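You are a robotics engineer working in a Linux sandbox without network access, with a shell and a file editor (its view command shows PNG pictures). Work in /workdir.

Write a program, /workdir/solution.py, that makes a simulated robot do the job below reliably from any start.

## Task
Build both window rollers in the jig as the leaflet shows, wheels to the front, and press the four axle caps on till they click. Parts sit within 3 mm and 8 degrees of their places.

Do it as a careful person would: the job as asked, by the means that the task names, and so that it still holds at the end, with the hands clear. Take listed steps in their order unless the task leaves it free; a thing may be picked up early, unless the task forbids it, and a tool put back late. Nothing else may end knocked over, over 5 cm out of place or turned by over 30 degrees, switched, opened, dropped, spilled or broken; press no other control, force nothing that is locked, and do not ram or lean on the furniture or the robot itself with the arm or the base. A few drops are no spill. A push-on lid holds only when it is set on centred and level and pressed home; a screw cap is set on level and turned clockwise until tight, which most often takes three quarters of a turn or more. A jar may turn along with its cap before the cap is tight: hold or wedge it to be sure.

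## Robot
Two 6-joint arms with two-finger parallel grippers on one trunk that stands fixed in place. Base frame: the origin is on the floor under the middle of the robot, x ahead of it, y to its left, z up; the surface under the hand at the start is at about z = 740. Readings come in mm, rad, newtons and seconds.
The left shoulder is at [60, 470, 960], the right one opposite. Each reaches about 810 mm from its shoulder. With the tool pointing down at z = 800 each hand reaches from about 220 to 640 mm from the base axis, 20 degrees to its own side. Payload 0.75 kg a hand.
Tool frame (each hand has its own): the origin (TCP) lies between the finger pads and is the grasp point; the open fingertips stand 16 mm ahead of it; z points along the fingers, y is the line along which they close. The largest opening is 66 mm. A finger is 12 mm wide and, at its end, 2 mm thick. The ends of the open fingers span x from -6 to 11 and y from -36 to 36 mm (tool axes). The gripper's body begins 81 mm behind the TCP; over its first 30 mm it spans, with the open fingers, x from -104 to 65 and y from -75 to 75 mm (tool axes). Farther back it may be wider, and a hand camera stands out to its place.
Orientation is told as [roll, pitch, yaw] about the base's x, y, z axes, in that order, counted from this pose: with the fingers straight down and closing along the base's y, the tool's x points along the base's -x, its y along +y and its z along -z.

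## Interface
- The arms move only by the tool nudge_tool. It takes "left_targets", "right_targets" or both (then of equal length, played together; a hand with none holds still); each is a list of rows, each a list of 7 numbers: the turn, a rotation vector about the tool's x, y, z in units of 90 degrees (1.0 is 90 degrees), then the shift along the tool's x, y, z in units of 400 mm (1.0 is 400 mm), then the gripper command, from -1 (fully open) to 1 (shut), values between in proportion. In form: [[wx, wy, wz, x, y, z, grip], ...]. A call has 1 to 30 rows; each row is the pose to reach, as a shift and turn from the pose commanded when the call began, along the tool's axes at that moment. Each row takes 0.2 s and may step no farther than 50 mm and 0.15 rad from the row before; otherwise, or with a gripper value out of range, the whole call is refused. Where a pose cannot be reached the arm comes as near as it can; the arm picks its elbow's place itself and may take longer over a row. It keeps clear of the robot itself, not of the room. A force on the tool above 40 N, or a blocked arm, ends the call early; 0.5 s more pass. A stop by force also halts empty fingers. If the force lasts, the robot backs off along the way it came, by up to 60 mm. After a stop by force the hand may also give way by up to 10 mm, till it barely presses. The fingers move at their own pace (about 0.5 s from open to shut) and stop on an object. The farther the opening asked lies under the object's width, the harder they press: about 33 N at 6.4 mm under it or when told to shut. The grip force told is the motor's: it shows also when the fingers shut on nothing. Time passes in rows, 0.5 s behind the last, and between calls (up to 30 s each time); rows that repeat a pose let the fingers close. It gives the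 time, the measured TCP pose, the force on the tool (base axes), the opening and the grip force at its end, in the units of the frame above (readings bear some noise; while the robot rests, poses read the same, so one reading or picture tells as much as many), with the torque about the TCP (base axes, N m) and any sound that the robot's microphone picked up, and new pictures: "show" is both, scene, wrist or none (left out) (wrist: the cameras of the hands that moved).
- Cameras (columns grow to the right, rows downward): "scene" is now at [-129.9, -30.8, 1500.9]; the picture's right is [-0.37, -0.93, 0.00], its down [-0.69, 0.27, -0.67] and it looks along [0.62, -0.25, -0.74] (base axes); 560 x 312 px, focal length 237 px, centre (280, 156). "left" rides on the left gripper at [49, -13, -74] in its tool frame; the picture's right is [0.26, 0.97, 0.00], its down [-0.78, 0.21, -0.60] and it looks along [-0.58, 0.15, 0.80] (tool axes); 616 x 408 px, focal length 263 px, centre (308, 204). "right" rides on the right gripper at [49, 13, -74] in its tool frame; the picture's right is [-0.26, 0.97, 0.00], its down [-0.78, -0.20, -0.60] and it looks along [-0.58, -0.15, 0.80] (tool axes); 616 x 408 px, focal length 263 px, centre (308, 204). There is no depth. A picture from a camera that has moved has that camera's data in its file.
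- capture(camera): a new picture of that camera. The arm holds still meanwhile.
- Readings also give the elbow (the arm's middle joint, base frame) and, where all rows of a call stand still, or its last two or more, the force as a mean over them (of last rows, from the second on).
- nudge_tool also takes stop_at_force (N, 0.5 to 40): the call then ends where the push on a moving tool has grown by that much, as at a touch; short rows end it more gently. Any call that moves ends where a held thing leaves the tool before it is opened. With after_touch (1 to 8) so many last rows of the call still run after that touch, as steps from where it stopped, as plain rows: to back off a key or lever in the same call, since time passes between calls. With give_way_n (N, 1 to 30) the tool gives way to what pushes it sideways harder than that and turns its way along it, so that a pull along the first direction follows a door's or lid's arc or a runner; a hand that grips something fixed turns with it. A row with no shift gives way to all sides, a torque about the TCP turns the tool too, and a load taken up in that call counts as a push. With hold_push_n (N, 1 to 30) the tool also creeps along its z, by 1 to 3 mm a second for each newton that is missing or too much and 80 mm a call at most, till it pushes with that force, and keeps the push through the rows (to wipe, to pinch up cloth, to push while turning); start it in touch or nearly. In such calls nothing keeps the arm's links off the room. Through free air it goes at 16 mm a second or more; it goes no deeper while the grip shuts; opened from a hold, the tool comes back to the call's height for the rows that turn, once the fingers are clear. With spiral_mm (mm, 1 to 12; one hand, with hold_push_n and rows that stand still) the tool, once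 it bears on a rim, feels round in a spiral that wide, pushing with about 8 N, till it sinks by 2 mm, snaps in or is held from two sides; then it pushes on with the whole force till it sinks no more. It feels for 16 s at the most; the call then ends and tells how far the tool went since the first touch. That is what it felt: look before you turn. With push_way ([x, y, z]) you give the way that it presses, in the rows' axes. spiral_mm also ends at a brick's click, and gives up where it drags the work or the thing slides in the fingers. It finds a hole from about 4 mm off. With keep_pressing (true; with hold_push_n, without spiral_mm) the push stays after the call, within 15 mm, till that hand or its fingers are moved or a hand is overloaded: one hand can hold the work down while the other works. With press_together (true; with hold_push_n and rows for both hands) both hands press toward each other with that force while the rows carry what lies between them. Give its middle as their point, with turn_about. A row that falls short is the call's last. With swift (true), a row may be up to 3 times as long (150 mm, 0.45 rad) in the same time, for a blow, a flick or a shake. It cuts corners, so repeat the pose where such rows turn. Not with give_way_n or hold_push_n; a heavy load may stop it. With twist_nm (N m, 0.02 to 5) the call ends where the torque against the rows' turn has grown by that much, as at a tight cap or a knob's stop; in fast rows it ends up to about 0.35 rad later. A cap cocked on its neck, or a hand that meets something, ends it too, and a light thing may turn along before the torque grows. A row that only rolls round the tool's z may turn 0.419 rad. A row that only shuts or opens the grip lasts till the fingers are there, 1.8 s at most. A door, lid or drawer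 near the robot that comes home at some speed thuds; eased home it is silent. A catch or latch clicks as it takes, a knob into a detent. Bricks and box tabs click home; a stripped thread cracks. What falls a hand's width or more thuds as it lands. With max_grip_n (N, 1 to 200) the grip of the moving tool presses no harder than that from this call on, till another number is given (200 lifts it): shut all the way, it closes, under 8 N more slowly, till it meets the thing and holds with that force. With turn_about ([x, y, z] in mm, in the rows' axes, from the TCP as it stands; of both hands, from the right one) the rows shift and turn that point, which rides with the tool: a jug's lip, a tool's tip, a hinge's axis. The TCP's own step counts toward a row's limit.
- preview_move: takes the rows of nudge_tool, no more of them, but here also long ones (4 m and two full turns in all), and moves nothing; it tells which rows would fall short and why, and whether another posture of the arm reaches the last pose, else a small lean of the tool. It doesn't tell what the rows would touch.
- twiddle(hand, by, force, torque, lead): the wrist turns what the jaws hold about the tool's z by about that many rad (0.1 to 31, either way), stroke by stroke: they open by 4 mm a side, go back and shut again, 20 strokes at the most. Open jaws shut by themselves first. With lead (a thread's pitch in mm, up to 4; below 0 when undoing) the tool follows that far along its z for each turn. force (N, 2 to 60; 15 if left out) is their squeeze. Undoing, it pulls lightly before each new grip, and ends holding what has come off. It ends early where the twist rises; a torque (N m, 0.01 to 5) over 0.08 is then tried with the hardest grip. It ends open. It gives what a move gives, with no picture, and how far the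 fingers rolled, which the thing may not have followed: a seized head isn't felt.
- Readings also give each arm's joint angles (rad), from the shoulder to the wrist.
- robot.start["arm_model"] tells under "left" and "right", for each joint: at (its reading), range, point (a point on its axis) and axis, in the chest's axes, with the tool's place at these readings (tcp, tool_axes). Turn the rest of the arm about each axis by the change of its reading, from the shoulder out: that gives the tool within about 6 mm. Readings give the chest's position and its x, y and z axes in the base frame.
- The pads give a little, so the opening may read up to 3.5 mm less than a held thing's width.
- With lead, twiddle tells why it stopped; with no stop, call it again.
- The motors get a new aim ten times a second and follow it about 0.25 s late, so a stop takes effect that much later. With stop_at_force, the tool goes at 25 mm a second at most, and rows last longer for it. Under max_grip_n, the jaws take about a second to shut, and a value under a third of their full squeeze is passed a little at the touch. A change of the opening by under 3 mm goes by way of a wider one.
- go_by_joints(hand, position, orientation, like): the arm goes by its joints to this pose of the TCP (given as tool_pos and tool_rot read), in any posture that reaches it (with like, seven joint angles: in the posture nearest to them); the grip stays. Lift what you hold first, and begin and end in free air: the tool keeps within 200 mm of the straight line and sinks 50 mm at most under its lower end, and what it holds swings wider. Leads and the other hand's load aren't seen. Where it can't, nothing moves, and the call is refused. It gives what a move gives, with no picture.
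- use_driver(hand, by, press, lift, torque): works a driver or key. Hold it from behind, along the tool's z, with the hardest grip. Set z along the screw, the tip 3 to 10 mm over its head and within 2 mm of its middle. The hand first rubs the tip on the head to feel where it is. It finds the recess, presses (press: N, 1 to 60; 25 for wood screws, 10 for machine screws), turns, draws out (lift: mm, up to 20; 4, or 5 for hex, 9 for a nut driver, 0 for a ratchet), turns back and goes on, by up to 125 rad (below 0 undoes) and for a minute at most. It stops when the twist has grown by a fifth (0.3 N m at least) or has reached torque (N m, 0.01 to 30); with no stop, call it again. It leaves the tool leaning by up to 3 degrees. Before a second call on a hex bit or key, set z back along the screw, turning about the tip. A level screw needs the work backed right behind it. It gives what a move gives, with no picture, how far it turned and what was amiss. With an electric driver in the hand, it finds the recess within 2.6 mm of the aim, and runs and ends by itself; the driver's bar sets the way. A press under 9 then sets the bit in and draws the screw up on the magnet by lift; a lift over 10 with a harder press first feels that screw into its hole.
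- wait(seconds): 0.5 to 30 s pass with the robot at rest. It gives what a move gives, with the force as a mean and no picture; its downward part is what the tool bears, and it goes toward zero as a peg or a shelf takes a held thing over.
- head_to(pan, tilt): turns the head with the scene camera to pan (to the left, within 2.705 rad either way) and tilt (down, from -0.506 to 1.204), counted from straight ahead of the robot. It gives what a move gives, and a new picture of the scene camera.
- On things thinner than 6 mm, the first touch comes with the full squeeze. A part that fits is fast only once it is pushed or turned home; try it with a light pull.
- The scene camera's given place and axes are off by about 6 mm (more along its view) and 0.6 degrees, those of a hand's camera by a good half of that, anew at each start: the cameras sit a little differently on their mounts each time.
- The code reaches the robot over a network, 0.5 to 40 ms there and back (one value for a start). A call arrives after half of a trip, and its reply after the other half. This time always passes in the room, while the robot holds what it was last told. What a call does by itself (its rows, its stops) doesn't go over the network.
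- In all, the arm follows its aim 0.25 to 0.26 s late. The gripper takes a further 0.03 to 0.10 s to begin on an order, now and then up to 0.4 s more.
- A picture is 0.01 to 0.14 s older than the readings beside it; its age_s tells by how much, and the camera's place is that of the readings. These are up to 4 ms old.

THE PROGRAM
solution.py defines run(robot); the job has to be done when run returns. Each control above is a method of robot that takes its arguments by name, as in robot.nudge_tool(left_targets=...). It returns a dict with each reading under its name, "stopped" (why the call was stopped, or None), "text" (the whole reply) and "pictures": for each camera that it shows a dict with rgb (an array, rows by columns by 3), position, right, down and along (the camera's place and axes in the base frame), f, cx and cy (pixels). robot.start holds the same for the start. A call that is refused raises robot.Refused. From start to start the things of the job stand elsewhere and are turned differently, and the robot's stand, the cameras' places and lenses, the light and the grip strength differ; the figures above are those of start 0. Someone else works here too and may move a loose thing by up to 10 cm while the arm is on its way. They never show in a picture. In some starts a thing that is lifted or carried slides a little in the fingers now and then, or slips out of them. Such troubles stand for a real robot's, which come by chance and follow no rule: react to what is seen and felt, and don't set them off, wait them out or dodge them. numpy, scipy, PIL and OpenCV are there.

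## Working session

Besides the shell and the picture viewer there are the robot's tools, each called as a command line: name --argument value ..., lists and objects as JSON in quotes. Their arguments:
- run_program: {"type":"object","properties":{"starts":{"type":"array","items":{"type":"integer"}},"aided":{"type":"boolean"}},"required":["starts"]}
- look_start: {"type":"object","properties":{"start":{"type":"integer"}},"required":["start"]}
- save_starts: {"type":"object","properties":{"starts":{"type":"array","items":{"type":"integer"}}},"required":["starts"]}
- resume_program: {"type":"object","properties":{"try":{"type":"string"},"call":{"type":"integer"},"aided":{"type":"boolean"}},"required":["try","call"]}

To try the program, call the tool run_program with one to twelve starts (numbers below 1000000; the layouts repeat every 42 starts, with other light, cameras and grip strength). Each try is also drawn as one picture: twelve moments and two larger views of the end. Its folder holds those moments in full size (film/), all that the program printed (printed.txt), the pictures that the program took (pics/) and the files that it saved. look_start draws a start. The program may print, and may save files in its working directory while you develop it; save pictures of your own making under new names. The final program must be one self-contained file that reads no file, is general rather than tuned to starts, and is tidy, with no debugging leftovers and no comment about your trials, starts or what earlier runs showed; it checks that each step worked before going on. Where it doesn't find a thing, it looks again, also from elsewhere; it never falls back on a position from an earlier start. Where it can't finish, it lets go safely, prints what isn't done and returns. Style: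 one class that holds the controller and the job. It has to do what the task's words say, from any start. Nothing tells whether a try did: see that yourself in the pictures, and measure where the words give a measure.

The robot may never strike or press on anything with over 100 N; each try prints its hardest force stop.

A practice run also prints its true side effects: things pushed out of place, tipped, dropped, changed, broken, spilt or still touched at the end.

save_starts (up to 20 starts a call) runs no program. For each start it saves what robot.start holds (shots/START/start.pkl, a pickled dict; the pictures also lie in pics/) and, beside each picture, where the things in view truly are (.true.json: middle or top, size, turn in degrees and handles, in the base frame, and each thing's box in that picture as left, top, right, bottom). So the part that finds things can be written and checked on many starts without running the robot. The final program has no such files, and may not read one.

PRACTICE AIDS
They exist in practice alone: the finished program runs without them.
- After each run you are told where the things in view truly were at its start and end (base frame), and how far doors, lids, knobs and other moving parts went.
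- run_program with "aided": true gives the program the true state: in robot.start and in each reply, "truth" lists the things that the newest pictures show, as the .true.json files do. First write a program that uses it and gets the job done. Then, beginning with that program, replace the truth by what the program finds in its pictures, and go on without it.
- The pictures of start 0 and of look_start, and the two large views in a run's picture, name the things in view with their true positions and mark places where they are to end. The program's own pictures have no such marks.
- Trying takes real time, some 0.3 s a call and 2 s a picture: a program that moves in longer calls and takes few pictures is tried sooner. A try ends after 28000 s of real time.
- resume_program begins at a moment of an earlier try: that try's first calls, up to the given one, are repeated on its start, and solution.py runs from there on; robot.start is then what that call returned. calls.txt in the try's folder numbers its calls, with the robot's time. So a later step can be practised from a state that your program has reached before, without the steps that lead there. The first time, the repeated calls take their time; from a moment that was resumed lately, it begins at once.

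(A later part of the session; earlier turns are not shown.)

```bash
cd /workdir && cat src/job.py
```

```text
SLACK = np.array([0.7, 0.7, 0.7, 0.004, 0.004, 0.004])
ARM_SPREAD = np.r_[np.radians([1, 0.8, 0.8, 3, 2.5, 2.5]), 5, 4, 3, SLACK, 2.6, 2.6, 5, 0.005, 0.005, 0.005]
STIFFNESS = np.array([43.0, 265.0, 227.0, 10.0, 37.0, 10.4])
MOUNT = {hand: frame(Rotation.from_matrix([[side * 0.2559, -0.7757, -0.5769], [0.9667, side * 0.2053, side * 0.1528],
                                           [0, -0.5967, 0.8024]]).as_matrix(), [48.56, -side * 12.9, -73.5])
         for hand, side in zip(HANDS, (1, -1))}
WIDE, CARRY = 66.0, 66.0
OUTLOOKS = (((-60, 60), (-160, 60), (-170, 250), (-50, 210), (90, 290)), ((-80, 0), (-160, -40), (-160, -180), (-10, -180)))


class RollerBuilder:
    """Builds both rollers, with one Kalman filter over the arms' errors and the poses of all things.

    A step that does not work out raises RuntimeError; the hand is then freed and the step planned anew.
    """

    def __init__(self, robot):
        self.robot, self.reading, self.chance = robot, robot.start, np.random.default_rng(0)
        self.clicks, self.mishaps, self.troubled = 0, 0, False
        self.arms = [SimpleNamespace(name=hand, slot=slice(21 * k, 21 * k + 21), error=np.zeros(21), aim=None,
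                                     opening=WIDE, load=None, play=np.zeros((2, 6)), seen_from=np.zeros(6), parked=False,
                                     calibrated=False)
                     for k, hand in enumerate(HANDS)]
        self.spread = np.diag(np.tile(ARM_SPREAD, 2) ** 2)
        self.things, self.jig, self.lost_at, self.failures = [], None, None, []

    # What is believed about the arms and the things.

    def joints(self, arm):
        return read_joints(self.reading, arm.name)

    def tool(self, arm, q=None):
        """Where the tool truly is at these joint readings."""
        pose = forward(arm.name, (self.joints(arm) if q is None else q) + arm.error[:6])[0]
        return shifted(pose, arm.error[9:15] + np.r_[arm.error[6:9], 0, 0, 0])

    def joints_for(self, arm, pose):
        return inverse(arm.name, shifted(pose, -arm.error[9:15] - np.r_[arm.error[6:9], 0, 0, 0])) - arm.error[:6]

    def posture(self, arm, pose):
        q = self.joints_for(arm, pose)
        if not np.isfinite(q).all():
            raise RuntimeError('the %s arm cannot reach' % arm.name)
        return q

    def mount(self, arm):
        return MOUNT[arm.name] @ frame(turn(arm.error[18:]), arm.error[15:18])

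    def new_thing(self, kind, shape, pose, spread, holder=None, on=None):
        size = len(self.spread)
        self.spread = np.pad(self.spread, (0, 6))
        thing = SimpleNamespace(kind=kind, shape=shape, slot=slice(size, size + 6), seat=None, misses=0, score=0.0)
        self.believe(thing, pose, spread, holder, on)
        return thing

    def believe(self, thing, pose, spread, holder=None, on=None):
        """Starts afresh with a thing's pose: in the tool's axes if it has a holder, tied to the thing it is on."""
        thing.pose, thing.holder = pose, holder
        tie = lever(pose[:3, 3] - on.pose[:3, 3]) if on else np.zeros((6, 6))
        self.spread[thing.slot] = tie @ self.spread[(on or thing).slot]
        self.spread[:, thing.slot] = self.spread[:, (on or thing).slot] @ tie.T
        self.loosen(thing, spread)

    def loosen(self, thing, spread):
        self.spread[thing.slot, thing.slot] += np.diag(np.square(spread))

    def expect(self, arm, thing):
        """A thing's pose in the camera's axes, and how it changes with everything that is uncertain."""
        slopes, own, eye = np.zeros((6, len(self.spread))), np.zeros((6, 21)), self.mount(arm)
        if not thing.holder:
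            q, point = self.joints(arm), thing.pose[:3, 3]
            tool = self.tool(arm, q)
            eye = tool @ eye
            own[:, :15] = np.c_[jacobian(arm.name, q + arm.error[:6], point), np.eye(6, 3), lever(point - tool[:3, 3])]
        pose, back = np.linalg.inv(eye) @ thing.pose, np.kron(np.eye(2), eye[:3, :3].T)
        slopes[:, thing.slot], slopes[:, arm.slot] = back, -back @ own - np.pad(lever(pose[:3, 3]), ((0, 0), (15, 0)))
        return pose, slopes

    def hiding(self, arm, view, thing):
        """The shapes that may hide a thing, with their poses in the camera's axes."""
        places = [(other, (np.linalg.inv(self.mount(arm)) if other.holder else view.back) @ other.pose)
                  for other in [thing] + self.things]
        way = places[0][1][:3, 3] / np.linalg.norm(places[0][1][:3, 3])
        return [(other.shape, place) for other, place in places
                if other is not thing and (other is not self.jig or self.is_loose(thing))
                and np.linalg.norm(np.cross(place[:3, 3], way)) < thing.shape.radius + other.shape.radius + 10]

    def sight(self, arm, view, thing, start=None):
        """Matches a thing in a picture, by a search or from a start; the fit tells whether it is good."""
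        pose, slopes = self.expect(arm, thing)
        spread = slopes @ self.spread @ slopes.T + bias(thing.shape, pose)
        if start is None:
            fit = match(view, thing.shape, pose, spread, self.hiding(arm, view, thing), thing.kind != 'fingers')
        else:
            fit = refine(view, thing.shape, pose, spread, twist_between(pose, start), self.hiding(arm, view, thing))
        if fit:
            fit.slopes, fit.expected, fit.good = slopes, spread, fit.score > 0.38 and fit.surprise < 6
        return fit

    def locate(self, arm, view, things):
        """Matches still things as one shape, which is harder to mistake than any of them, for the camera's pose."""
        sets = [visible_edges(view, thing.shape, view.back @ thing.pose, self.hiding(arm, view, thing), 0.01, False)
                for thing in things]
        middle = np.vstack([edges.points for edges in sets]).mean(0)
        pose, slopes = self.expect(arm, things[0])
        slopes, scene, pose = lever(middle - pose[:3, 3]) @ slopes, merged(sets, middle), frame(np.eye(3), middle)
        spread = slopes @ self.spread @ slopes.T + np.diag(np.repeat([0.3, 0.002], 3) ** 2)
        fit = match(view, scene, pose, spread, tries=3)
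        if fit and fit.score < 0.6:
            other = match(view, scene, pose, spread + np.diag(np.repeat([4, 0.02], 3) ** 2), tries=3)
            if other and other.score > max(0.5, fit.score + 0.08):
                self.spread[arm.slot, arm.slot] += np.diag((0.5 * ARM_SPREAD) ** 2)
                fit = other
        return fit.pose @ np.linalg.inv(pose) @ view.back if fit and fit.score > 0.45 else None

    def learn(self, fit):
        gain = self.spread @ fit.slopes.T @ np.linalg.inv(fit.expected)
        self.spread = self.spread - gain @ (fit.expected - fit.spread) @ gain.T
        self.spread = (self.spread + self.spread.T) / 2
        step = gain @ fit.twist
        for arm in self.arms:
            arm.error = arm.error + step[arm.slot]
        for thing in self.things:
            thing.pose = shifted(thing.pose, step[thing.slot])

    def picture(self, arm):
        """A new picture of the hand's camera; what was learnt about the last posture alone fades."""
        self.drive(arm, [arm.aim], show='wrist')
        view, q = prepare(self.reading['pictures'][arm.name]), self.joints(arm)
        view.mask = finger_mask(view, self.mount(arm), self.reading[arm.name + '_grip_width'])
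        kept = 0.99 * np.exp(-np.linalg.norm((q - arm.seen_from) * (2, 2, 2, 1, 1, 1)) / 1.5)
        slack = slice(arm.slot.start + 9, arm.slot.start + 15)
        arm.error[9:15] *= kept
        self.spread[slack] *= kept
        self.spread[:, slack] *= kept
        self.spread[slack, slack] += np.diag((1 - kept ** 2) * SLACK ** 2)
        arm.seen_from = q
        view.back = np.linalg.inv(self.tool(arm) @ self.mount(arm))
        return view

    def recognise(self, arm, view, thing, start):
        """The fit of a known thing; one that is free to move is given up for a better fit close by."""
        fit = start is not None and self.sight(arm, view, thing, start)
        if not fit or not fit.good or fit.score < 0.55:
            fit = self.sight(arm, view, thing)
        if fit and not thing.seat and not thing.holder:
            rival = match(view, thing.shape, fit.pose, doubt_on_bench(view, thing.kind, 3), self.hiding(arm, view, thing))
            if rival and rival.score > max(0.5, fit.good * (fit.score + 0.04)):
                self.loosen(thing, [5, 5, 0, 0, 0, 0.05 * (len(thing.shape.boxes) > 0)])
                fit = self.sight(arm, view, thing, rival.pose)
        return fit

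    def look(self, arm, view=None):
        """Matches all things near the camera, the plainest first, and looks for those that are missing."""
        view = view or self.picture(arm)
        shown = [thing for thing in self.things if not thing.holder and self.in_view(arm, view, thing)]
        shown.sort(key=lambda thing: ('plate', 'wheel', 'spacer', 'cap', 'housing', 'jig').index(thing.kind))
        back = self.locate(arm, view, shown) if len(shown) > 1 else None
        for thing in self.things:
            thing.score = 0.0
        for thing in shown + [arm.load] * bool(arm.load):
            fit = self.recognise(arm, view, thing, None if back is None or thing.holder else back @ thing.pose)
            if fit and fit.good:
                self.learn(fit)
                thing.misses, thing.score = 0, fit.score
            elif fit and fit.edges.share > 0.6:
                thing.misses += 1
        self.things = [thing for thing in self.things if thing.misses < 2 or not self.is_loose(thing)]
        view.back = np.linalg.inv(self.tool(arm) @ self.mount(arm))
        for thing in sorted(filter(self.is_loose, self.things), key=lambda thing: (thing.shape.radius, thing.score)):
            if any(other is not thing and not other.holder and overlaps(other, thing) for other in self.things):
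                self.forget(thing)
        self.discover(arm, view, [kind for kind in KINDS if self.missing(kind)])
        return view

    def in_view(self, arm, view, thing):
        pose = view.back @ thing.pose
        return (np.linalg.norm(pose[:3, 3]) < (560 if thing is self.jig else 450)
                and visible_edges(view, thing.shape, pose, self.hiding(arm, view, thing), 4.0).share > 0.2)

    def forget(self, thing):
        self.things = [other for other in self.things if other is not thing]

    def is_loose(self, thing):
        return thing is not self.jig and not thing.seat and not thing.holder

    def missing(self, kind):
        return sum(thing.kind == kind for thing in self.things) < (4 if kind in ('wheel', 'cap') else 2)

    def bench_in(self, view, cell):
        """A grid on the bench, its pixels, and which of them show; notes the wood's colour in the view."""
        (near, far), (right, left) = BENCH_AREA
        grid = np.moveaxis(np.mgrid[near:far:cell, right:left:cell, 5:6], 0, -1)[:, :, 0]
        places, eye = apply(self.jig.pose, grid), np.linalg.inv(view.back @ self.jig.pose)[:3, 3]
        points = apply(view.back, places)
        pixels = project(view, points)
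        shown = (points[..., 2] > 20) & (pixels > 0).all(-1) & (pixels < view.size - 1).all(-1)
        shown &= ~lookup(view.mask, pixels) & (np.linalg.norm(points, axis=-1) < min(560, 2.2 * eye[2]))
        coarse = grid[::5, ::5]
        hidden = covered(BENCH, eye, coarse.reshape(-1, 3), 0).reshape(coarse.shape[:2])
        shown &= ~hidden.repeat(5, 0).repeat(5, 1)[:len(grid), :grid.shape[1]]
        bare = shown & (lookup(self.reliefs()[1], places[..., 1::-1] + (900, 0)) == 0)
        view.wood = np.median(lookup(view.colour, pixels[bare]) if bare.any() else view.colour[~view.mask], 0)
        return places, pixels, shown

    def discover(self, arm, view, kinds, cell=1.5):
        """Adds the parts of these kinds that the picture shows standing on the bench where nothing was known to be."""
        back, (places, pixels, usable) = view.back, self.bench_in(view, cell) if kinds else (None,) * 3
        for kind in kinds:
            usable &= lookup(self.reliefs()[1], places[..., 1::-1] + (900, 0)) == 0
            if usable.sum() < 1000:
                return
            turns, radius = KINDS[kind].turns, SHAPES[kind].radius
            yaws = np.arange(0, np.pi, max(0.13, 5 / radius)) if turns <= 2 else [0.0]
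            fits = [best_way_round(view, kind, back @ flat(*places[cell_at][:2], TABLE, yaw), 3.0)
                    for cell_at, yaw in patches(view, pixels, usable, kind, cell, yaws)]
            for fit in sorted(filter(None, fits), key=lambda fit: -fit.score):
                if fit.score > 0.53 and fit.edges.share > 0.65 and self.missing(kind):
                    self.add(arm, view, kind, fit)

    def clue(self, arm, view, kind):
        """Notes in a view the edges and colours that no known thing explains, and where a part may then be."""
        places, pixels, shown = self.bench_in(view, 1.5)
        plain, bench = np.ones(view.mask.shape, np.float32), np.zeros(view.mask.shape, np.uint8)
        view.tint = tint(view, kind) * ~view.mask
        for thing in filter(lambda thing: not thing.holder, self.things):
            edges = visible_edges(view, thing.shape, view.back @ thing.pose, self.hiding(arm, view, thing), 1.0)
            for pixel in edges.pixels.round().astype(int):
                cv2.circle(plain, pixel.tolist(), 2, 0.25, -1)
            if edges.count and thing.kind == kind:
                cv2.fillConvexPoly(view.tint, cv2.convexHull(edges.pixels.round().astype(np.int32)), 0.0)
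        bench[tuple(pixels[shown].astype(int).T[::-1])] = 1
        size = SHAPES[kind].radius ** 0.5 * view.f / (np.linalg.inv(view.back)[2, 3] - TABLE)
        blob = cv2.GaussianBlur(view.tint, (0, 0), size) - cv2.GaussianBlur(view.tint, (0, 0), 4 * size)
        view.odds = (np.maximum(blob, 0).astype(float) ** 2 + 1e-6) * cv2.dilate(bench, np.ones((7, 7)))
        novel = view.fields[1] * np.maximum(plain, cv2.dilate(view.tint, np.ones((5, 5)))) * ~view.mask
        view.novel = [np.hypot(1, blur / 1.5) * (cv2.GaussianBlur(novel.real, (0, 0), blur) + 1j * cv2.GaussianBlur(novel.imag, (0, 0), blur))
                      for blur in (0.5 * size, 0.25 * size, 0.8)]
        return view

    def add(self, arm, view, kind, fit):
        """Takes a thing that was found standing on the bench into the filter."""
        pose, eye = np.linalg.inv(view.back) @ fit.pose, np.linalg.inv(view.back)[:3, 3]
        place = eye + (pose[:3, 3] - eye) * (TABLE - eye[2]) / (pose[2, 3] - eye[2])
        turning = 0.001 if kind in ('wheel', 'cap') else 0.1
        thing = self.new_thing(kind, SHAPES[kind], flat(*place, yaw_of(pose)), [30, 30, 0.1, 0.001, 0.001, turning])
        self.things.append(thing)
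        fit = self.sight(arm, view, thing, fit.pose)
        if fit and fit.good and not any(overlaps(other, thing) for other in self.things[:-1] if not other.holder):
            self.learn(fit)
            thing.score = fit.score
            view.back = np.linalg.inv(self.tool(arm) @ self.mount(arm))
< truncated lines 255-554 >
            pose = unearth([self.clue(arm, view, kind) for arm, view in seen], shape, self.things, self.chance)
            if pose is not None:
                if KINDS[kind].two_faced and pose[2, 2] < 0:
                    pose = pose @ frame(about(0, np.pi), shape.height * UP)
                self.things.append(self.new_thing(kind, shape, pose, [1.5, 1.5, 2, 0.06, 0.06, 0.06], on=self.jig))

    def search(self, kind):
        """Looks over the bench until no part of a kind is missing, first where one was lost."""
        near = self.jig.pose[:3, 3] if self.lost_at is None else np.r_[self.lost_at[:2], TABLE + 15]
        spots = sorted((self.jig.pose[:3, 3] + (x, y, 0) for side in OUTLOOKS for x, y in side),
                       key=lambda spot: np.linalg.norm(spot - near))
        if self.lost_at is not None:
            self.hunt(kind, near)
        for spot in spots:
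            if self.missing(kind):
                self.inspect(spot, 200)
        for spot in [self.jig.pose[:3, 3] + 15 * UP] + spots:
            self.hunt(kind, spot)
        self.lost_at = None

    # Taking a part and putting it down.

    def miss(self, arm, goal, height, point):
        return apply(goal, point[None])[0] + height * UP - apply(self.tool(arm), point[None])[0]

    def sink(self, arm, goal, height, point, pace=8.0, free=True):
        """Takes a point of the tool to that height over its goal, and tells at which height it has come to rest."""
        self.slide(arm, point, apply(goal, point[None])[0] + height * UP, pace=pace, free=free)
        return -self.miss(arm, goal, 0, point)[2]

    def confirm(self, arm, part):
        """Looks at a loose part before it is taken, and makes sure which way round it lies."""
        view = self.look(arm)
        fit = best_way_round(view, part.kind, view.back @ part.pose, 1.0)
        known = any(thing is part for thing in self.things)
        if not known or not part.score or not fit or abs(yaw_of(np.linalg.inv(view.back @ part.pose) @ fit.pose)) > 1:
            self.forget(part)
            self.discover(arm, view, [part.kind])
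            raise RuntimeError('a %s is not where it was seen' % part.kind)

    def straddle(self, arm, goal, leeway):
        """Lowers the open fingers to a pose, within their own plane, and tells whether they have come near enough."""
        up = UP - goal[2, 1] * goal[:3, 1]
        over = {height: frame(goal[:3, :3], goal[:3, 3] + height * (up / up[2] - UP)) for height in (17, 11)}
        self.poise(arm, over[17], 17, level_at=0)
        self.sink(arm, over[11], 11, TIP)
        any(self.sink(arm, goal, height, TIP, free=False) < 1.3 for height in (0.3, 0, 0))
        axes = np.array([np.cross(goal[:3, 1], up), goal[:3, 1], up])
        return (np.abs(axes @ self.miss(arm, goal, -0.3, TIP)) < leeway * np.array([2.0, 2.5, 1.7])).all()

    def pick(self, plan):
        arm, part, grip = plan.arm, plan.part, plan.grip
        arm.opening = WIDE
        self.fly(arm, self.posture(arm, raised(part.pose @ plan.take, CARRY)))
        self.confirm(arm, part)
        self.poise(arm, part.pose @ plan.take, 32)
        self.confirm(arm, part)
        self.set_opening(arm, grip.opening)
        for leeway in (1.0, 1.2, 1.6):
            goal = part.pose @ plan.take
            if self.straddle(arm, goal, leeway):
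                break
            self.spread[arm.slot, arm.slot][9:12, 9:12] += 2 * np.eye(3)
            self.look(arm)
        else:
            raise RuntimeError('the fingers did not get down to the %s' % part.kind)
        width = self.set_opening(arm, 0)
        if not max(grip.width - 4.5, 0.4) < width < grip.width + 2:
            raise RuntimeError('the %s is not in the fingers' % part.kind)
        held = np.linalg.inv(self.tool(arm)) @ part.pose
        held[1, 3] -= apply(held @ plan.take, TIP[None])[0, 1]
        self.believe(part, held, [0.8, 0.4, 0.6, 0.02, 0.03, 0.03], arm)
        arm.load, arm.width, arm.source = part, width, goal
        self.rise(arm, max(40, tip_height(goal) + 25))
        self.look_holding(arm)

    def holds(self, arm):
        return self.reading[arm.name + '_grip_width'] > arm.width - min(4, arm.width / 2)

    def look_holding(self, arm):
        """Looks at the load and what lies under it; a load that has slid in the fingers is sought anew."""
        load = arm.load
        self.loosen(load, [0.3, 0.1, 0.3, 0.005, 0.01, 0.005])
        view = self.look(arm)
        if not self.holds(arm):
            raise RuntimeError('the %s slipped out' % load.kind)
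        if not load.score:
            self.loosen(load, [2.5, 0.5, 2.5, 0.05, 0.15, 0.05])
            self.look(arm, view)
        if not load.score:
            raise RuntimeError('the %s cannot be seen in the fingers' % load.kind)

    def goal_of(self, plan):
        """The tool's pose with its load at the target, as both are believed to be now."""
        target, held = plan.seat.on.pose @ plan.seat.pose if plan.seat else plan.goal, plan.part.pose
        step = 2 * np.pi / KINDS[plan.part.kind].turns
        spin = step * np.round(yaw_of(np.linalg.inv(target) @ plan.put @ held) / step)
        return target @ flat(0, 0, 0, spin) @ np.linalg.inv(held)

    def align(self, plan, entry):
        """Brings the load to just over its entry, by sight."""
        arm, part = plan.arm, plan.part
        for attempt in range(4):
            self.poise(arm, self.goal_of(plan), entry + 11, part.pose[:3, 3], entry)
            self.look_holding(arm)
            goal = raised(self.goal_of(plan), entry)
            gap = twist_between(self.tool(arm, np.r_[self.posture(arm, goal)[:3], self.joints(arm)[3:]]), goal)
            if np.linalg.norm(gap[3:]) < max(0.6 / part.shape.radius, 0.012):
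                break
        self.lower(plan, entry + 6.5, True)
        self.look_holding(arm)
        self.lower(plan, entry + 2.5, True)

    def lower(self, plan, height, free=False):
        return self.sink(plan.arm, self.goal_of(plan), height, plan.part.pose[:3, 3], 4, free)

    def press(self, arm, point, clicks):
        """Presses straight down with a point of the tool, harder and harder, until there have been so many clicks."""
        q, rest = self.joints(arm), arm.aim
        give = -jacobian(arm.name, q + arm.error[:6], apply(self.tool(arm), point[None])[0])[2] / 1000 / STIFFNESS
        for force in (4, 7, 10, 13, 16, 20):
            if self.clicks < clicks:
                self.glide(arm, [rest + force * give], 6)
        self.glide(arm, [0.65 * rest + 0.35 * arm.aim], 15)
        return self.clicks >= clicks

    def insert(self, plan):
        """Lowers the load from over its entry into its seat, and tells whether it got there."""
        facts, clicks, point = KINDS[plan.part.kind], self.clicks + 1, plan.part.pose[:3, 3]
        for target in (max(facts.entry - 5.5, facts.release - 1), facts.release - 1.5, facts.release - 1.5):
            height = self.lower(plan, target)
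            aside = np.linalg.norm(self.miss(plan.arm, self.goal_of(plan), 0, point)[:2])
            if height > facts.entry - 0.6 or aside > 2.6:
                return False
            if plan.part.kind == 'cap':
                return self.press(plan.arm, point, clicks)
            if height + max(0, aside - 1.2) < facts.home:
                return True
        return False

    def release(self, plan):
        """Lets go; fingers that reach in between the wheels and the wall open only a little, lest they wedge."""
        arm, part = plan.arm, plan.part
        fingers = apply(self.tool(arm), finger_points(plan.grip.width + 5))
        deep = plan.seat and part.kind == 'spacer' and clearance(self.reliefs()[0], fingers) < 0.5
        part.pose, part.seat, arm.load = self.tool(arm) @ part.pose, plan.seat, None
        if plan.seat:
            self.believe(part, self.seated_pose(part), [0.7, 0.7, 2.5, 0.04, 0.04, 0.02], on=plan.seat.on)
        else:
            self.believe(part, flat(*part.pose[:2, 3], TABLE, yaw_of(part.pose)), [1.5, 1.5, 0.1, 0.001, 0.001, 0.03])
        self.set_opening(arm, arm.width + 3.3 if deep else plan.grip.width + 5)
        self.rise(arm, CARRY)
        self.set_opening(arm, WIDE)
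        return self.look(arm)

    def seated_pose(self, part):
        step, target = 2 * np.pi / KINDS[part.kind].turns, part.seat.on.pose @ part.seat.pose
        return target @ flat(0, 0, 0, step * np.round(yaw_of(np.linalg.inv(target) @ part.pose) / step))

    def place(self, plan):
        arm, part = plan.arm, plan.part
        self.rise(arm, CARRY)
        self.fly(arm, self.posture(arm, raised(plan.put, min(CARRY, CARRY + 8 - tip_height(plan.put)))))
        self.look_holding(arm)
        if not plan.seat:
            if clearance(self.reliefs()[1], apply(plan.goal, part.shape.points)) < -2:
                raise RuntimeError('something lies where the %s was to be put down' % part.kind)
            self.poise(arm, self.goal_of(plan), 12, part.pose[:3, 3], 0)
            self.lower(plan, 1)
            self.lower(plan, -2)
            return self.release(plan)
        for attempt in range(4):
            self.align(plan, KINDS[part.kind].entry)
            if self.insert(plan) and self.holds(arm):
                return self.check_seat(arm, self.release(plan), part)
        raise RuntimeError('the %s does not go in' % part.kind)

    def sits(self, arm, view, part):
        """Whether a picture shows a part in its seat; if not, the part stays where it was last seen."""
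        seen = part.pose
        self.believe(part, self.seated_pose(part), [0.5, 0.5, 0.2 + (part.kind == 'cap'), 0.004, 0.004, 0.01], on=part.seat.on)
        fit = self.sight(arm, view, part)
        if fit and fit.surprise < 4 and fit.score > max(0.38, part.score - 0.12):
            self.learn(fit)
            return True
        self.believe(part, seen, [2, 2, 3, 0.06, 0.06, 0.04], on=part.seat.on)
        return False

    def check_seat(self, arm, view, part):
        """Makes sure that a part sits, from elsewhere too if need be; one that does not is to be taken anew."""
        for distance in (70, 110, None):
            if self.sits(arm, view, part):
                return
            other = distance and self.look_at(arm, self.seated_pose(part)[:3, 3], distance)
            view = self.look(arm, other) if other else view
        part.seat, self.lost_at = None, part.pose[:3, 3]
        if not part.score:
            self.forget(part)
        raise RuntimeError('the %s does not sit right' % part.kind)

    def tamp(self, cap):
        """Presses on a cap from above with the shut fingertips."""
        top = np.array([[0, 0, cap.shape.height]])
        for arm in sorted(self.arms, key=lambda arm: arm.parked):
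            q = self.handiest(arm, HEEL, apply(cap.pose, top)[0] + 30 * UP, 10)
            if q is not None:
                self.fly(arm, q)
                self.look(arm)
                self.set_opening(arm, 0)
                rot = self.tool(arm)[:3, :3]
                for height in (10, 4, -1):
                    self.sink(arm, frame(rot, apply(cap.pose, top)[0] - rot @ HEEL), height, HEEL, 4, height > 0)
                self.press(arm, HEEL, self.clicks + 1)
                self.rise(arm, CARRY + 10)
                return self.set_opening(arm, WIDE)

    # The job.

    def free_hand(self, arm):
        """After a mishap: puts a load back where it was taken, and gets the hand up and open."""
        load, arm.load = arm.load, None
        if load:
            self.forget(load)
            self.lost_at = (self.tool(arm) @ load.pose)[:3, 3]
            if self.set_opening(arm, 0) > 1.2:
                self.rise(arm, CARRY + 12)
                self.fly(arm, self.posture(arm, raised(arm.source, CARRY)))
                self.poise(arm, arm.source, 12, level_at=0)
                self.sink(arm, arm.source, 0, TIP, 4, False)
                self.lost_at = arm.source[:3, 3]
        self.set_opening(arm, self.reading[arm.name + '_grip_width'] + 6)
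        self.rise(arm, CARRY + 12)
        self.set_opening(arm, WIDE)
        self.sync(arm, self.joints(arm))

    def attempt(self, step, *arguments):
        """Takes a step with free hands, and tells whether it worked."""
        try:
            for arm in self.arms:
                if self.troubled and not arm.parked:
                    self.free_hand(arm)
            self.troubled = False
            step(*arguments)
        except (RuntimeError, ValueError) as mishap:
            print('That did not work:', mishap)
            self.troubled, self.mishaps = True, self.mishaps + 1
        return not self.troubled

    def move_part(self, kind, seats):
        """Takes one part of a kind to one of these seats, or to a better place for that."""
        self.search(kind)
        parts = [thing for thing in self.things if thing.kind == kind and self.is_loose(thing)]
        if not parts:
            raise RuntimeError('no %s was found' % kind)
        parts = list(filter(is_fallen, parts))[:1] or parts
        for seat in seats:
            if is_home(parts[0], seat):
                parts[0].seat = seat
                return
        plan = self.plan(kind, parts, seats)
        self.failures.append(plan.grip)
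        self.pick(plan)
        self.place(plan)
        self.failures.pop()

    def fill(self, kind):
        """One step of the leaflet: a part of this kind goes to each of its seats. Tells how many stay empty."""
        facts, self.mishaps, self.failures = KINDS[kind], 0, []
        seats = [SimpleNamespace(on=thing, pose=pose) for thing in self.things
                 if thing.kind == facts.on and not self.is_loose(thing) for pose in facts.seats]
        for attempt in range(4 * len(seats) + 8):
            if seats and self.mishaps < 10:
                self.attempt(self.move_part, kind, seats)
            seats = [seat for seat in seats if not any(thing.seat is seat for thing in self.things)]
        return len(seats)

    def assemble(self):
        """Follows the leaflet as far as it can, and tells what is not done."""
        if not any(self.attempt(self.survey) for attempt in range(3)):
            return 'the jig was not found, so nothing is built'
        for kind in KINDS:
            empty = self.fill(kind)
            if empty:
                return '%d of the %ss, and all that comes after them in the leaflet' % (empty, kind)
        for cap in 2 * [thing for thing in self.things[::-1] if thing.kind == 'cap']:
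            if self.clicks < 4:
                self.attempt(self.tamp, cap)
        return '%d of the caps did not click' % (4 - self.clicks) if self.clicks < 4 else None

    def build(self):
        undone = self.assemble()
        for arm in self.arms:
            any(self.attempt(self.park, arm) for attempt in range(3))
        print('Not done: ' + undone if undone else 'Both rollers are built.')


def run(robot):
    RollerBuilder(robot).build()
```

```bash
cd /workdir && sed -n 250,560p src/job.py
```

```text
        fit = self.sight(arm, view, thing, fit.pose)
        if fit and fit.good and not any(overlaps(other, thing) for other in self.things[:-1] if not other.holder):
            self.learn(fit)
            thing.score = fit.score
            view.back = np.linalg.inv(self.tool(arm) @ self.mount(arm))
            return thing
        return self.forget(thing)

    def reliefs(self, without=None):
        placed = [(thing.shape, thing.pose) for thing in self.things if not thing.holder and thing is not without]
        return relief(placed + [(BENCH, self.jig.pose if self.jig else flat(470, -100, TABLE))])

    # Moving the arms.

    def call(self, name, **arguments):
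        try:
            self.reading = getattr(self.robot, name)(**arguments)
        except self.robot.Refused as refusal:
            raise RuntimeError(str(refusal)) from refusal
        for sounds in re.findall('heard:.*', self.reading['text']):
            self.clicks += sounds.count('snap') - sounds.count('pop')

    def sync(self, arm, q):
        """Goes by the joints, after which the arm's aim is known exactly."""
        pose, like = forward(arm.name, q)[0], np.insert(q * SENSE[arm.name], 2, 0)
        self.call('go_by_joints', hand=arm.name, position=pose[:3, 3].tolist(), like=like.tolist(),
                  orientation=Rotation.from_matrix(pose[:3, :3] @ DOWN).as_euler('xyz').tolist())
        arm.aim = q

    def drive(self, arm, aims, **options):
        """Sends joint aims as rows."""
        for first in range(0, len(aims), 20):
            batch = np.array(aims[first:first + 20])
            steps = np.linalg.inv(forward(arm.name, arm.aim)[0]) @ forward(arm.name, batch)[0]
            rows = np.c_[turn_of(steps[:, :3, :3]) / (np.pi / 2), steps[:, :3, 3] / 400,
                         np.full(len(batch), 1 - 2 * arm.opening / WIDE)]
            self.call('nudge_tool', **{arm.name + '_targets': rows.tolist()}, **options)
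            arm.aim = batch[-1]
            if self.reading['stopped'] or 'out of reach' in self.reading['text']:
                arm.aim = self.joints(arm)
                raise RuntimeError('the %s arm was stopped: %s' % (arm.name, self.reading['stopped'] or 'out of reach'))

    def glide(self, arm, aims, pace=40.0):
        """Eases the aim along a path of joint aims, at up to pace millimetres a row."""
        aims = np.vstack([arm.aim, aims])
        poses = forward(arm.name, aims)[0]
        shifts = np.linalg.norm(np.diff(poses[:, :3, 3], axis=0), axis=1) / pace
        turns = np.linalg.norm(turn_of(poses[1:, :3, :3] @ np.swapaxes(poses[:-1, :3, :3], 1, 2)), axis=1) / 0.125
        length = np.r_[0, np.cumsum(np.max([shifts, turns, np.abs(np.diff(aims, axis=0)).max(1) / 0.2], 0) + 1e-9)]
        count = int(length[-1]) + 4
        speeds = np.minimum(1, 0.4 * np.arange(1, count + 1)) * np.r_[np.ones(count - 3), 0.6, 0.25, 0.05]
        marks = np.r_[np.cumsum(speeds) / speeds.sum(), 1] * length[-1]
        self.drive(arm, np.stack([np.interp(marks, length, column) for column in aims.T], 1))

    def follow(self, arm, path, pace=40.0, free=True):
        """Leads the joints' readings along a path, aiming past it by what friction holds back."""
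        ahead, back = friction_lag(arm.name, path[1:])
        ways, lag = np.diff(path, axis=0), path[0] - arm.aim
        lags = np.where(ways > 1e-6, ahead + arm.play[0], np.where(ways < -1e-6, back + arm.play[1], lag))
        self.glide(arm, np.stack([path[:-1] - lags, path[1:] - lags], 1).reshape(-1, 6), pace)
        if free:
            surprise = np.clip(self.joints(arm) - path[-1], -0.008, 0.008) * (0.8, 0.8, 0.8, 0.3, 0.3, 0.3)
            arm.play = np.clip(arm.play + surprise * [ways[-1] > 1e-6, ways[-1] < -1e-6], -0.02, 0.02)

    def slide(self, arm, point, goal, wrist=None, pace=15.0, free=True):
        """Takes a point of the tool straight to a goal with the three large joints, while the wrist goes to its angles."""
        q = self.joints(arm)
        start, path = apply(self.tool(arm, q), point[None])[0], [q]
        count = 1 + int(np.linalg.norm(goal - start) / 12)
        for share in np.arange(1, count + 1) / count:
            q = np.r_[q[:3], path[0][3:] + (0 if wrist is None else share * (wrist - path[0][3:]))]
            for _ in range(3):
                now = apply(self.tool(arm, q), point[None])[0]
                slopes = jacobian(arm.name, q + arm.error[:6], now)[:3, :3]
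                q = q + np.r_[np.linalg.solve(slopes, start + share * (goal - start) - now), 0, 0, 0]
            path.append(q)
        if not 0.3 < q[2] < 3:
            raise RuntimeError('the %s arm cannot reach' % arm.name)
        self.follow(arm, np.array(path), pace, free)

    def poise(self, arm, goal, height, point=TIP, level_at=None):
        """Brings the tool over a pose, turned so that it will have that pose's axes at the height level_at."""
        wrist = self.posture(arm, raised(goal, height if level_at is None else level_at))[3:]
        self.slide(arm, point, apply(goal, point[None])[0] + height * UP, wrist)

    def rise(self, arm, height):
        """Lifts the fingertips straight to this height over the bench."""
        tool = self.tool(arm)
        tip = apply(tool, TIP[None])[0]
        lift = TABLE + height - tip[2]
        wrist = self.joints_for(arm, raised(tool, lift))[3:]
        if lift > 1:
            self.slide(arm, TIP, tip + lift * UP, wrist if np.isfinite(wrist).all() else None, free=False)

    def set_opening(self, arm, opening):
        arm.opening = min(opening, WIDE)
        self.drive(arm, [arm.aim] * 3)
        return self.reading[arm.name + '_grip_width']

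    def routes(self, arm, goal):
        """Joint paths to a posture, low ones first; those that keep a load level come before the others."""
        start, share = self.joints(arm), np.linspace(0, 1, 41)
        first, last = self.tool(arm, start), self.tool(arm, goal)
        swing = np.arctan2(last[1, 1], last[0, 1]) - np.arctan2(first[1, 1], first[0, 1])
        bump = np.minimum(1, 1.6 * np.sin(np.pi * share))
        for back, lift in ((0, 0), (0, 30), (0, 70), (60, 30), (0, 130), (120, 70), (0, 200)):
            way = ramp(share, 0.1, 0.9) if lift > 30 or back else share
            for angle in swing + np.array([0, -2, 2]) * np.pi:
                rest = turn_of(about(2, -angle) @ last[:3, :3] @ first[:3, :3].T)
                rots = about(2, way * angle) @ Rotation.from_rotvec(np.outer(way, rest)).as_matrix() @ first[:3, :3]
                line = first[:3, 3] + np.outer(way, last[:3, 3] - first[:3, 3]) + np.outer(bump, (-back, 0, lift))
                path = self.joints_for(arm, frame(rots, line))
                if np.isfinite(awkwardness(path[1:-1])).all() and np.abs(np.diff(path, axis=0)).max() < 0.3:
                    yield path
            yield start + np.outer(way, goal - start) + np.outer(bump, [0, -lift - back, 1.5 * back, 0, 0, 0]) / 550

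    def fly(self, arm, goal, parking=False):
        """Moves to a posture by the first route that is clear, after the other arm has made room."""
        for other in self.arms:
            if other is not arm and not other.parked and not parking:
                self.park(other)
        maps, best = self.reliefs(), (np.inf, None)
        own = finger_points(self.reading[arm.name + '_grip_width'])
        if arm.load:
            own = np.vstack([own, apply(arm.load.pose, arm.load.shape.points[::5])])
        for path in self.routes(arm, goal):
            tools = self.tool(arm, path)
            points = np.concatenate([apply(tools, own), body_points(arm.name, path, tools)], 1)
            tight, wide = clearance(maps[1], points), clearance(maps[2], points)
            if tight.min() > min(6, tight[0] - 1, tight[-1] - 1):
                best = min(best, ((wide < 10).sum(), path), key=lambda item: item[0])
            if not best[0]:
                break
        if best[1] is None:
            raise RuntimeError('no clear way for the %s arm' % arm.name)
        arm.parked = False
        self.follow(arm, best[1])
        arm.parked = parking

    def park(self, arm):
        rest = inverse(arm.name, frame(DOWN, SHOULDER[arm.name] + (270, 0, 70)))
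        self.fly(arm, np.r_[rest[:5], np.clip(self.joints(arm)[5], -2, 2)], parking=True)

    # Planning.

    def costs(self, arm, kind, poses, maps, seated=False):
        """For each pose of a part and each grip: the least cost over the part's symmetry, and that tool pose.

        All grips are listed twice, for the wrist rolled either way, since a load stays level while it keeps to one.
        """
        facts = KINDS[kind]
        spins = flat(0, 0, 0, np.arange(facts.turns) * 2 * np.pi / facts.turns)
        tools = poses[:, None, None] @ spins @ np.array([grip.pose for grip in facts.grips])[:, None]
        openings = np.array([grip.width + 5 if seated else grip.opening for grip in facts.grips])
        q = self.joints_for(arm, tools)
        cost = np.maximum(awkwardness(q), awkwardness(self.joints_for(arm, raised(tools, CARRY))))
        for some in np.array_split(np.argwhere(np.isfinite(cost)), 1 + cost.size // 8000):
            at = tuple(some.T)
            fingers = apply(tools[at], finger_points(openings[at[1]]))
            body = np.concatenate([body_points(arm.name, q[at], tools[at]),
                                   apply(raised(tools[at], 30), finger_points(WIDE)[::3])], 1)
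            clear = (clearance(maps[0], fingers) > 0) & (clearance(maps[1], body) > 5)
            close = 0.5 * (clearance(maps[1], fingers) < 0) + 1.5 * (clearance(maps[2], body) < 9)
            cost[at] += np.where(clear, close, np.inf)
        cost = np.hstack([cost + 0.4 * np.fmax(0, side * q[..., 5]) for side in (-1, 1)])
        return cost.min(2), np.take_along_axis(np.hstack([tools, tools]), cost.argmin(2)[..., None, None, None], 2)[:, :, 0]

    def free_spots(self, part, maps):
        """Poses on the bench where a part can be put down to be taken anew."""
        turns = KINDS[part.kind].turns
        x, y, yaw = np.mgrid[-195:50:30, -225:260:30, 0:2 * np.pi / turns:np.pi / 6].reshape(3, -1)
        spots = self.jig.pose @ flat(x, y, 0, yaw)
        points = apply(spots, part.shape.points[::4] * (1, 1, 0))
        on_bench = (points[..., :2] - self.jig.pose[:2, 3] > np.array(BENCH_AREA)[:, 0] + 22).all((1, 2))
        return spots[on_bench & (clearance(maps[2], points) > -2)]

    def plan(self, kind, parts, seats):
        """The cheapest next move of a part: straight to a seat, or to a spot from which it can get there."""
        facts, maps, plans = KINDS[kind], self.reliefs(parts[0] if is_fallen(parts[0]) else None), []
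        extra = np.tile([grip.cost + sum(grip.width == bad.width and np.exp(-np.linalg.norm(grip.pose - bad.pose) / 5)
                                         for bad in self.failures) for grip in facts.grips], 2)
        sources = np.array([part.pose for part in parts])
        goals = raised(np.array([seat.on.pose @ seat.pose for seat in seats]), facts.release)
        takes = [self.costs(arm, kind, sources, maps) for arm in self.arms]
        puts = [self.costs(arm, kind, goals, maps, True) for arm in self.arms]

        def consider(cost, number, part, grip, tool, seat, goal):
            arm = self.arms[number]
            plans.append(SimpleNamespace(cost=cost + 0.3 * (arm.parked), arm=arm, part=parts[part], seat=seat,
                                         grip=(2 * facts.grips)[grip], goal=goal, put=tool,
                                         take=np.linalg.inv(sources[part]) @ takes[number][1][part, grip]))

        for number in (0, 1):
            total = takes[number][0][:, None] + puts[number][0] + extra
            part, seat, grip = np.unravel_index(total.argmin(), total.shape)
            consider(total.min(), number, part, grip, puts[number][1][seat, grip], seats[seat], goals[seat])
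        for part in range(len(parts)) if min(plan.cost for plan in plans) > 3 else ():
            maps = self.reliefs(parts[part])
            spots = self.free_spots(parts[part], maps)
            stops = [self.costs(arm, kind, spots, maps) for arm in self.arms]
            onward = np.min([(stop[0] + put[0].min(0) + extra).min(1) for stop, put in zip(stops, puts)], 0)
            for number in (0, 1):
                total = takes[number][0][part] + stops[number][0] + extra + np.minimum(onward, 20)[:, None] + 1.5
                spot, grip = np.unravel_index(total.argmin(), total.shape)
                consider(total.min(), number, part, grip, stops[number][1][spot, grip], None, spots[spot])
        best = min(plans, key=lambda plan: plan.cost)
        if not np.isfinite(best.cost):
            raise RuntimeError('no way to take a %s' % kind)
        return best

    # Finding the jig and the parts.

    def handiest(self, arm, own, point, margin):
        """The best posture that brings a point of the tool to a place and keeps clear by a margin, if there is one."""
        rots = leaning(*np.mgrid[0:2 * np.pi:np.pi / 12, 0.1:0.75:0.1].reshape(2, -1))
        tools = frame(rots, point - rots @ own)
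        q = self.joints_for(arm, tools)
        cost = awkwardness(q) + 0.3 * np.abs(q - self.joints(arm)).sum(1) + 4 * (1 + rots[:, 2, 2])
        q, tools, cost = (each[np.isfinite(cost)] for each in (q, tools, cost))
        points = np.concatenate([apply(tools, finger_points(WIDE)), body_points(arm.name, q, tools)], 1)
        cost[clearance(self.reliefs()[2], points) < margin] = np.inf
        return q[cost.argmin()] if np.isfinite(cost).any() else None

    def look_at(self, arm, point, distance):
        """Takes a picture of a point from about that far beyond the fingers, if the arm can."""
        q = self.handiest(arm, (-0.2 * distance, 0, distance), point, 20)
        if q is None:
            return None
        arm.opening = WIDE
        self.fly(arm, q)
        view = self.picture(arm)
        if not arm.calibrated:
            self.calibrate(arm, view)
        return view

    def calibrate(self, arm, view):
        """Finds the camera's place on the hand from how it sees the open fingers."""
        fingers = self.new_thing('fingers', finger_shape(WIDE), np.eye(4), [0.2, 0.2, 0.3, 0.002, 0.002, 0.002], arm)
        fit = self.sight(arm, view, fingers)
        if fit and fit.good:
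            self.learn(fit)
            arm.calibrated = True
            view.mask = finger_mask(view, self.mount(arm), WIDE)
            view.back = np.linalg.inv(self.tool(arm) @ self.mount(arm))

    def find_jig(self, view, around, step, spread):
        """The best fit of the jig in a picture, sought from a grid of places."""
        axes = np.kron(np.eye(2), view.back[:3, :3])
        fits = [match(view, SHAPES['jig'], view.back @ around @ flat(x, y, 0), axes @ np.diag(spread) ** 2 @ axes.T)
                for x, y in step * np.mgrid[-1:2, -2:3].reshape(2, -1).T]
        return max((fit for fit in fits if fit and fit.edges.share > 0.5 and fit.score > 0.42),
                   key=lambda fit: fit.score, default=None)

    def spot_jig(self):
        """Finds roughly where the jig stands, which tells where the bench and the leaflet are."""
        for x, y in ((560, 20), (510, -70), (510, 70)):
            for arm in self.arms:
                view = self.look_at(arm, np.array([x, y, TABLE]), 290)
                fit = view and self.find_jig(view, flat(530, 0, TABLE), 65, [18, 18, 10, 0.05, 0.05, 0.06])
                if fit:
                    self.jig = SimpleNamespace(pose=flat(*(np.linalg.inv(view.back) @ fit.pose)[:2, 3], TABLE))
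                    return self.look(arm, view)
        raise RuntimeError('the jig was not found')

    def measure_jig(self):
        """Measures the jig from near by, with a camera whose place is known from the parts around it."""
        rough = self.jig.pose
        for distance in (170, 140, 220):
            for arm in sorted(self.arms, key=lambda arm: arm.parked):
                view = self.look_at(arm, rough[:3, 3], distance)
                fit = view and self.find_jig(self.look(arm, view), rough, 14, [7, 7, 1.5, 0.006, 0.006, 0.03])
                jig = fit and fit.score > 0.5 and self.add(arm, view, 'jig', fit)
                if jig:
                    self.jig = jig
                    return
        raise RuntimeError('the jig could not be measured')

    def survey(self):
        """Finds the parts and the jig, and brings both cameras into agreement with them."""
        self.spread, self.things, self.jig = np.diag(np.tile(ARM_SPREAD, 2) ** 2), [], None
        for arm in self.arms:
            arm.error, arm.calibrated = np.zeros(21), False
            self.sync(arm, self.joints(arm))
        self.spot_jig()
        for arm, spots in zip(self.arms, OUTLOOKS):
            for x, y in spots:
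                view = self.look_at(arm, self.jig.pose[:3, 3] + (x, y, 0), 220)
                if view:
                    self.look(arm, view)
        self.measure_jig()

    def inspect(self, spot, distance):
        """Looks at a spot with the nearer hand; gives that arm and its view, or nothing if neither gets there."""
        for arm in sorted(self.arms, key=lambda arm: np.linalg.norm(spot - SHOULDER[arm.name]) + 150 * arm.parked):
            view = self.look_at(arm, spot, distance)
            if view:
                return [(arm, self.look(arm, view))]
        return []

    def hunt(self, kind, spot):
        """Looks at a spot from several sides for a part that has fallen and may lie any way up."""
        seen, shape = [], SHAPES[kind]
        for shift, distance in (((0, 0, 0), 170), ((-25, 30, 0), 110), ((-25, -30, 0), 130)):
            seen += self.inspect(spot + shift + self.chance.normal(0, 5, 3), distance) if self.missing(kind) else []
        if seen and self.missing(kind):
            pose = unearth([self.clue(arm, view, kind) for arm, view in seen], shape, self.things, self.chance)
            if pose is not None:
                if KINDS[kind].two_faced and pose[2, 2] < 0:
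                    pose = pose @ frame(about(0, np.pi), shape.height * UP)
                self.things.append(self.new_thing(kind, shape, pose, [1.5, 1.5, 2, 0.06, 0.06, 0.06], on=self.jig))
```

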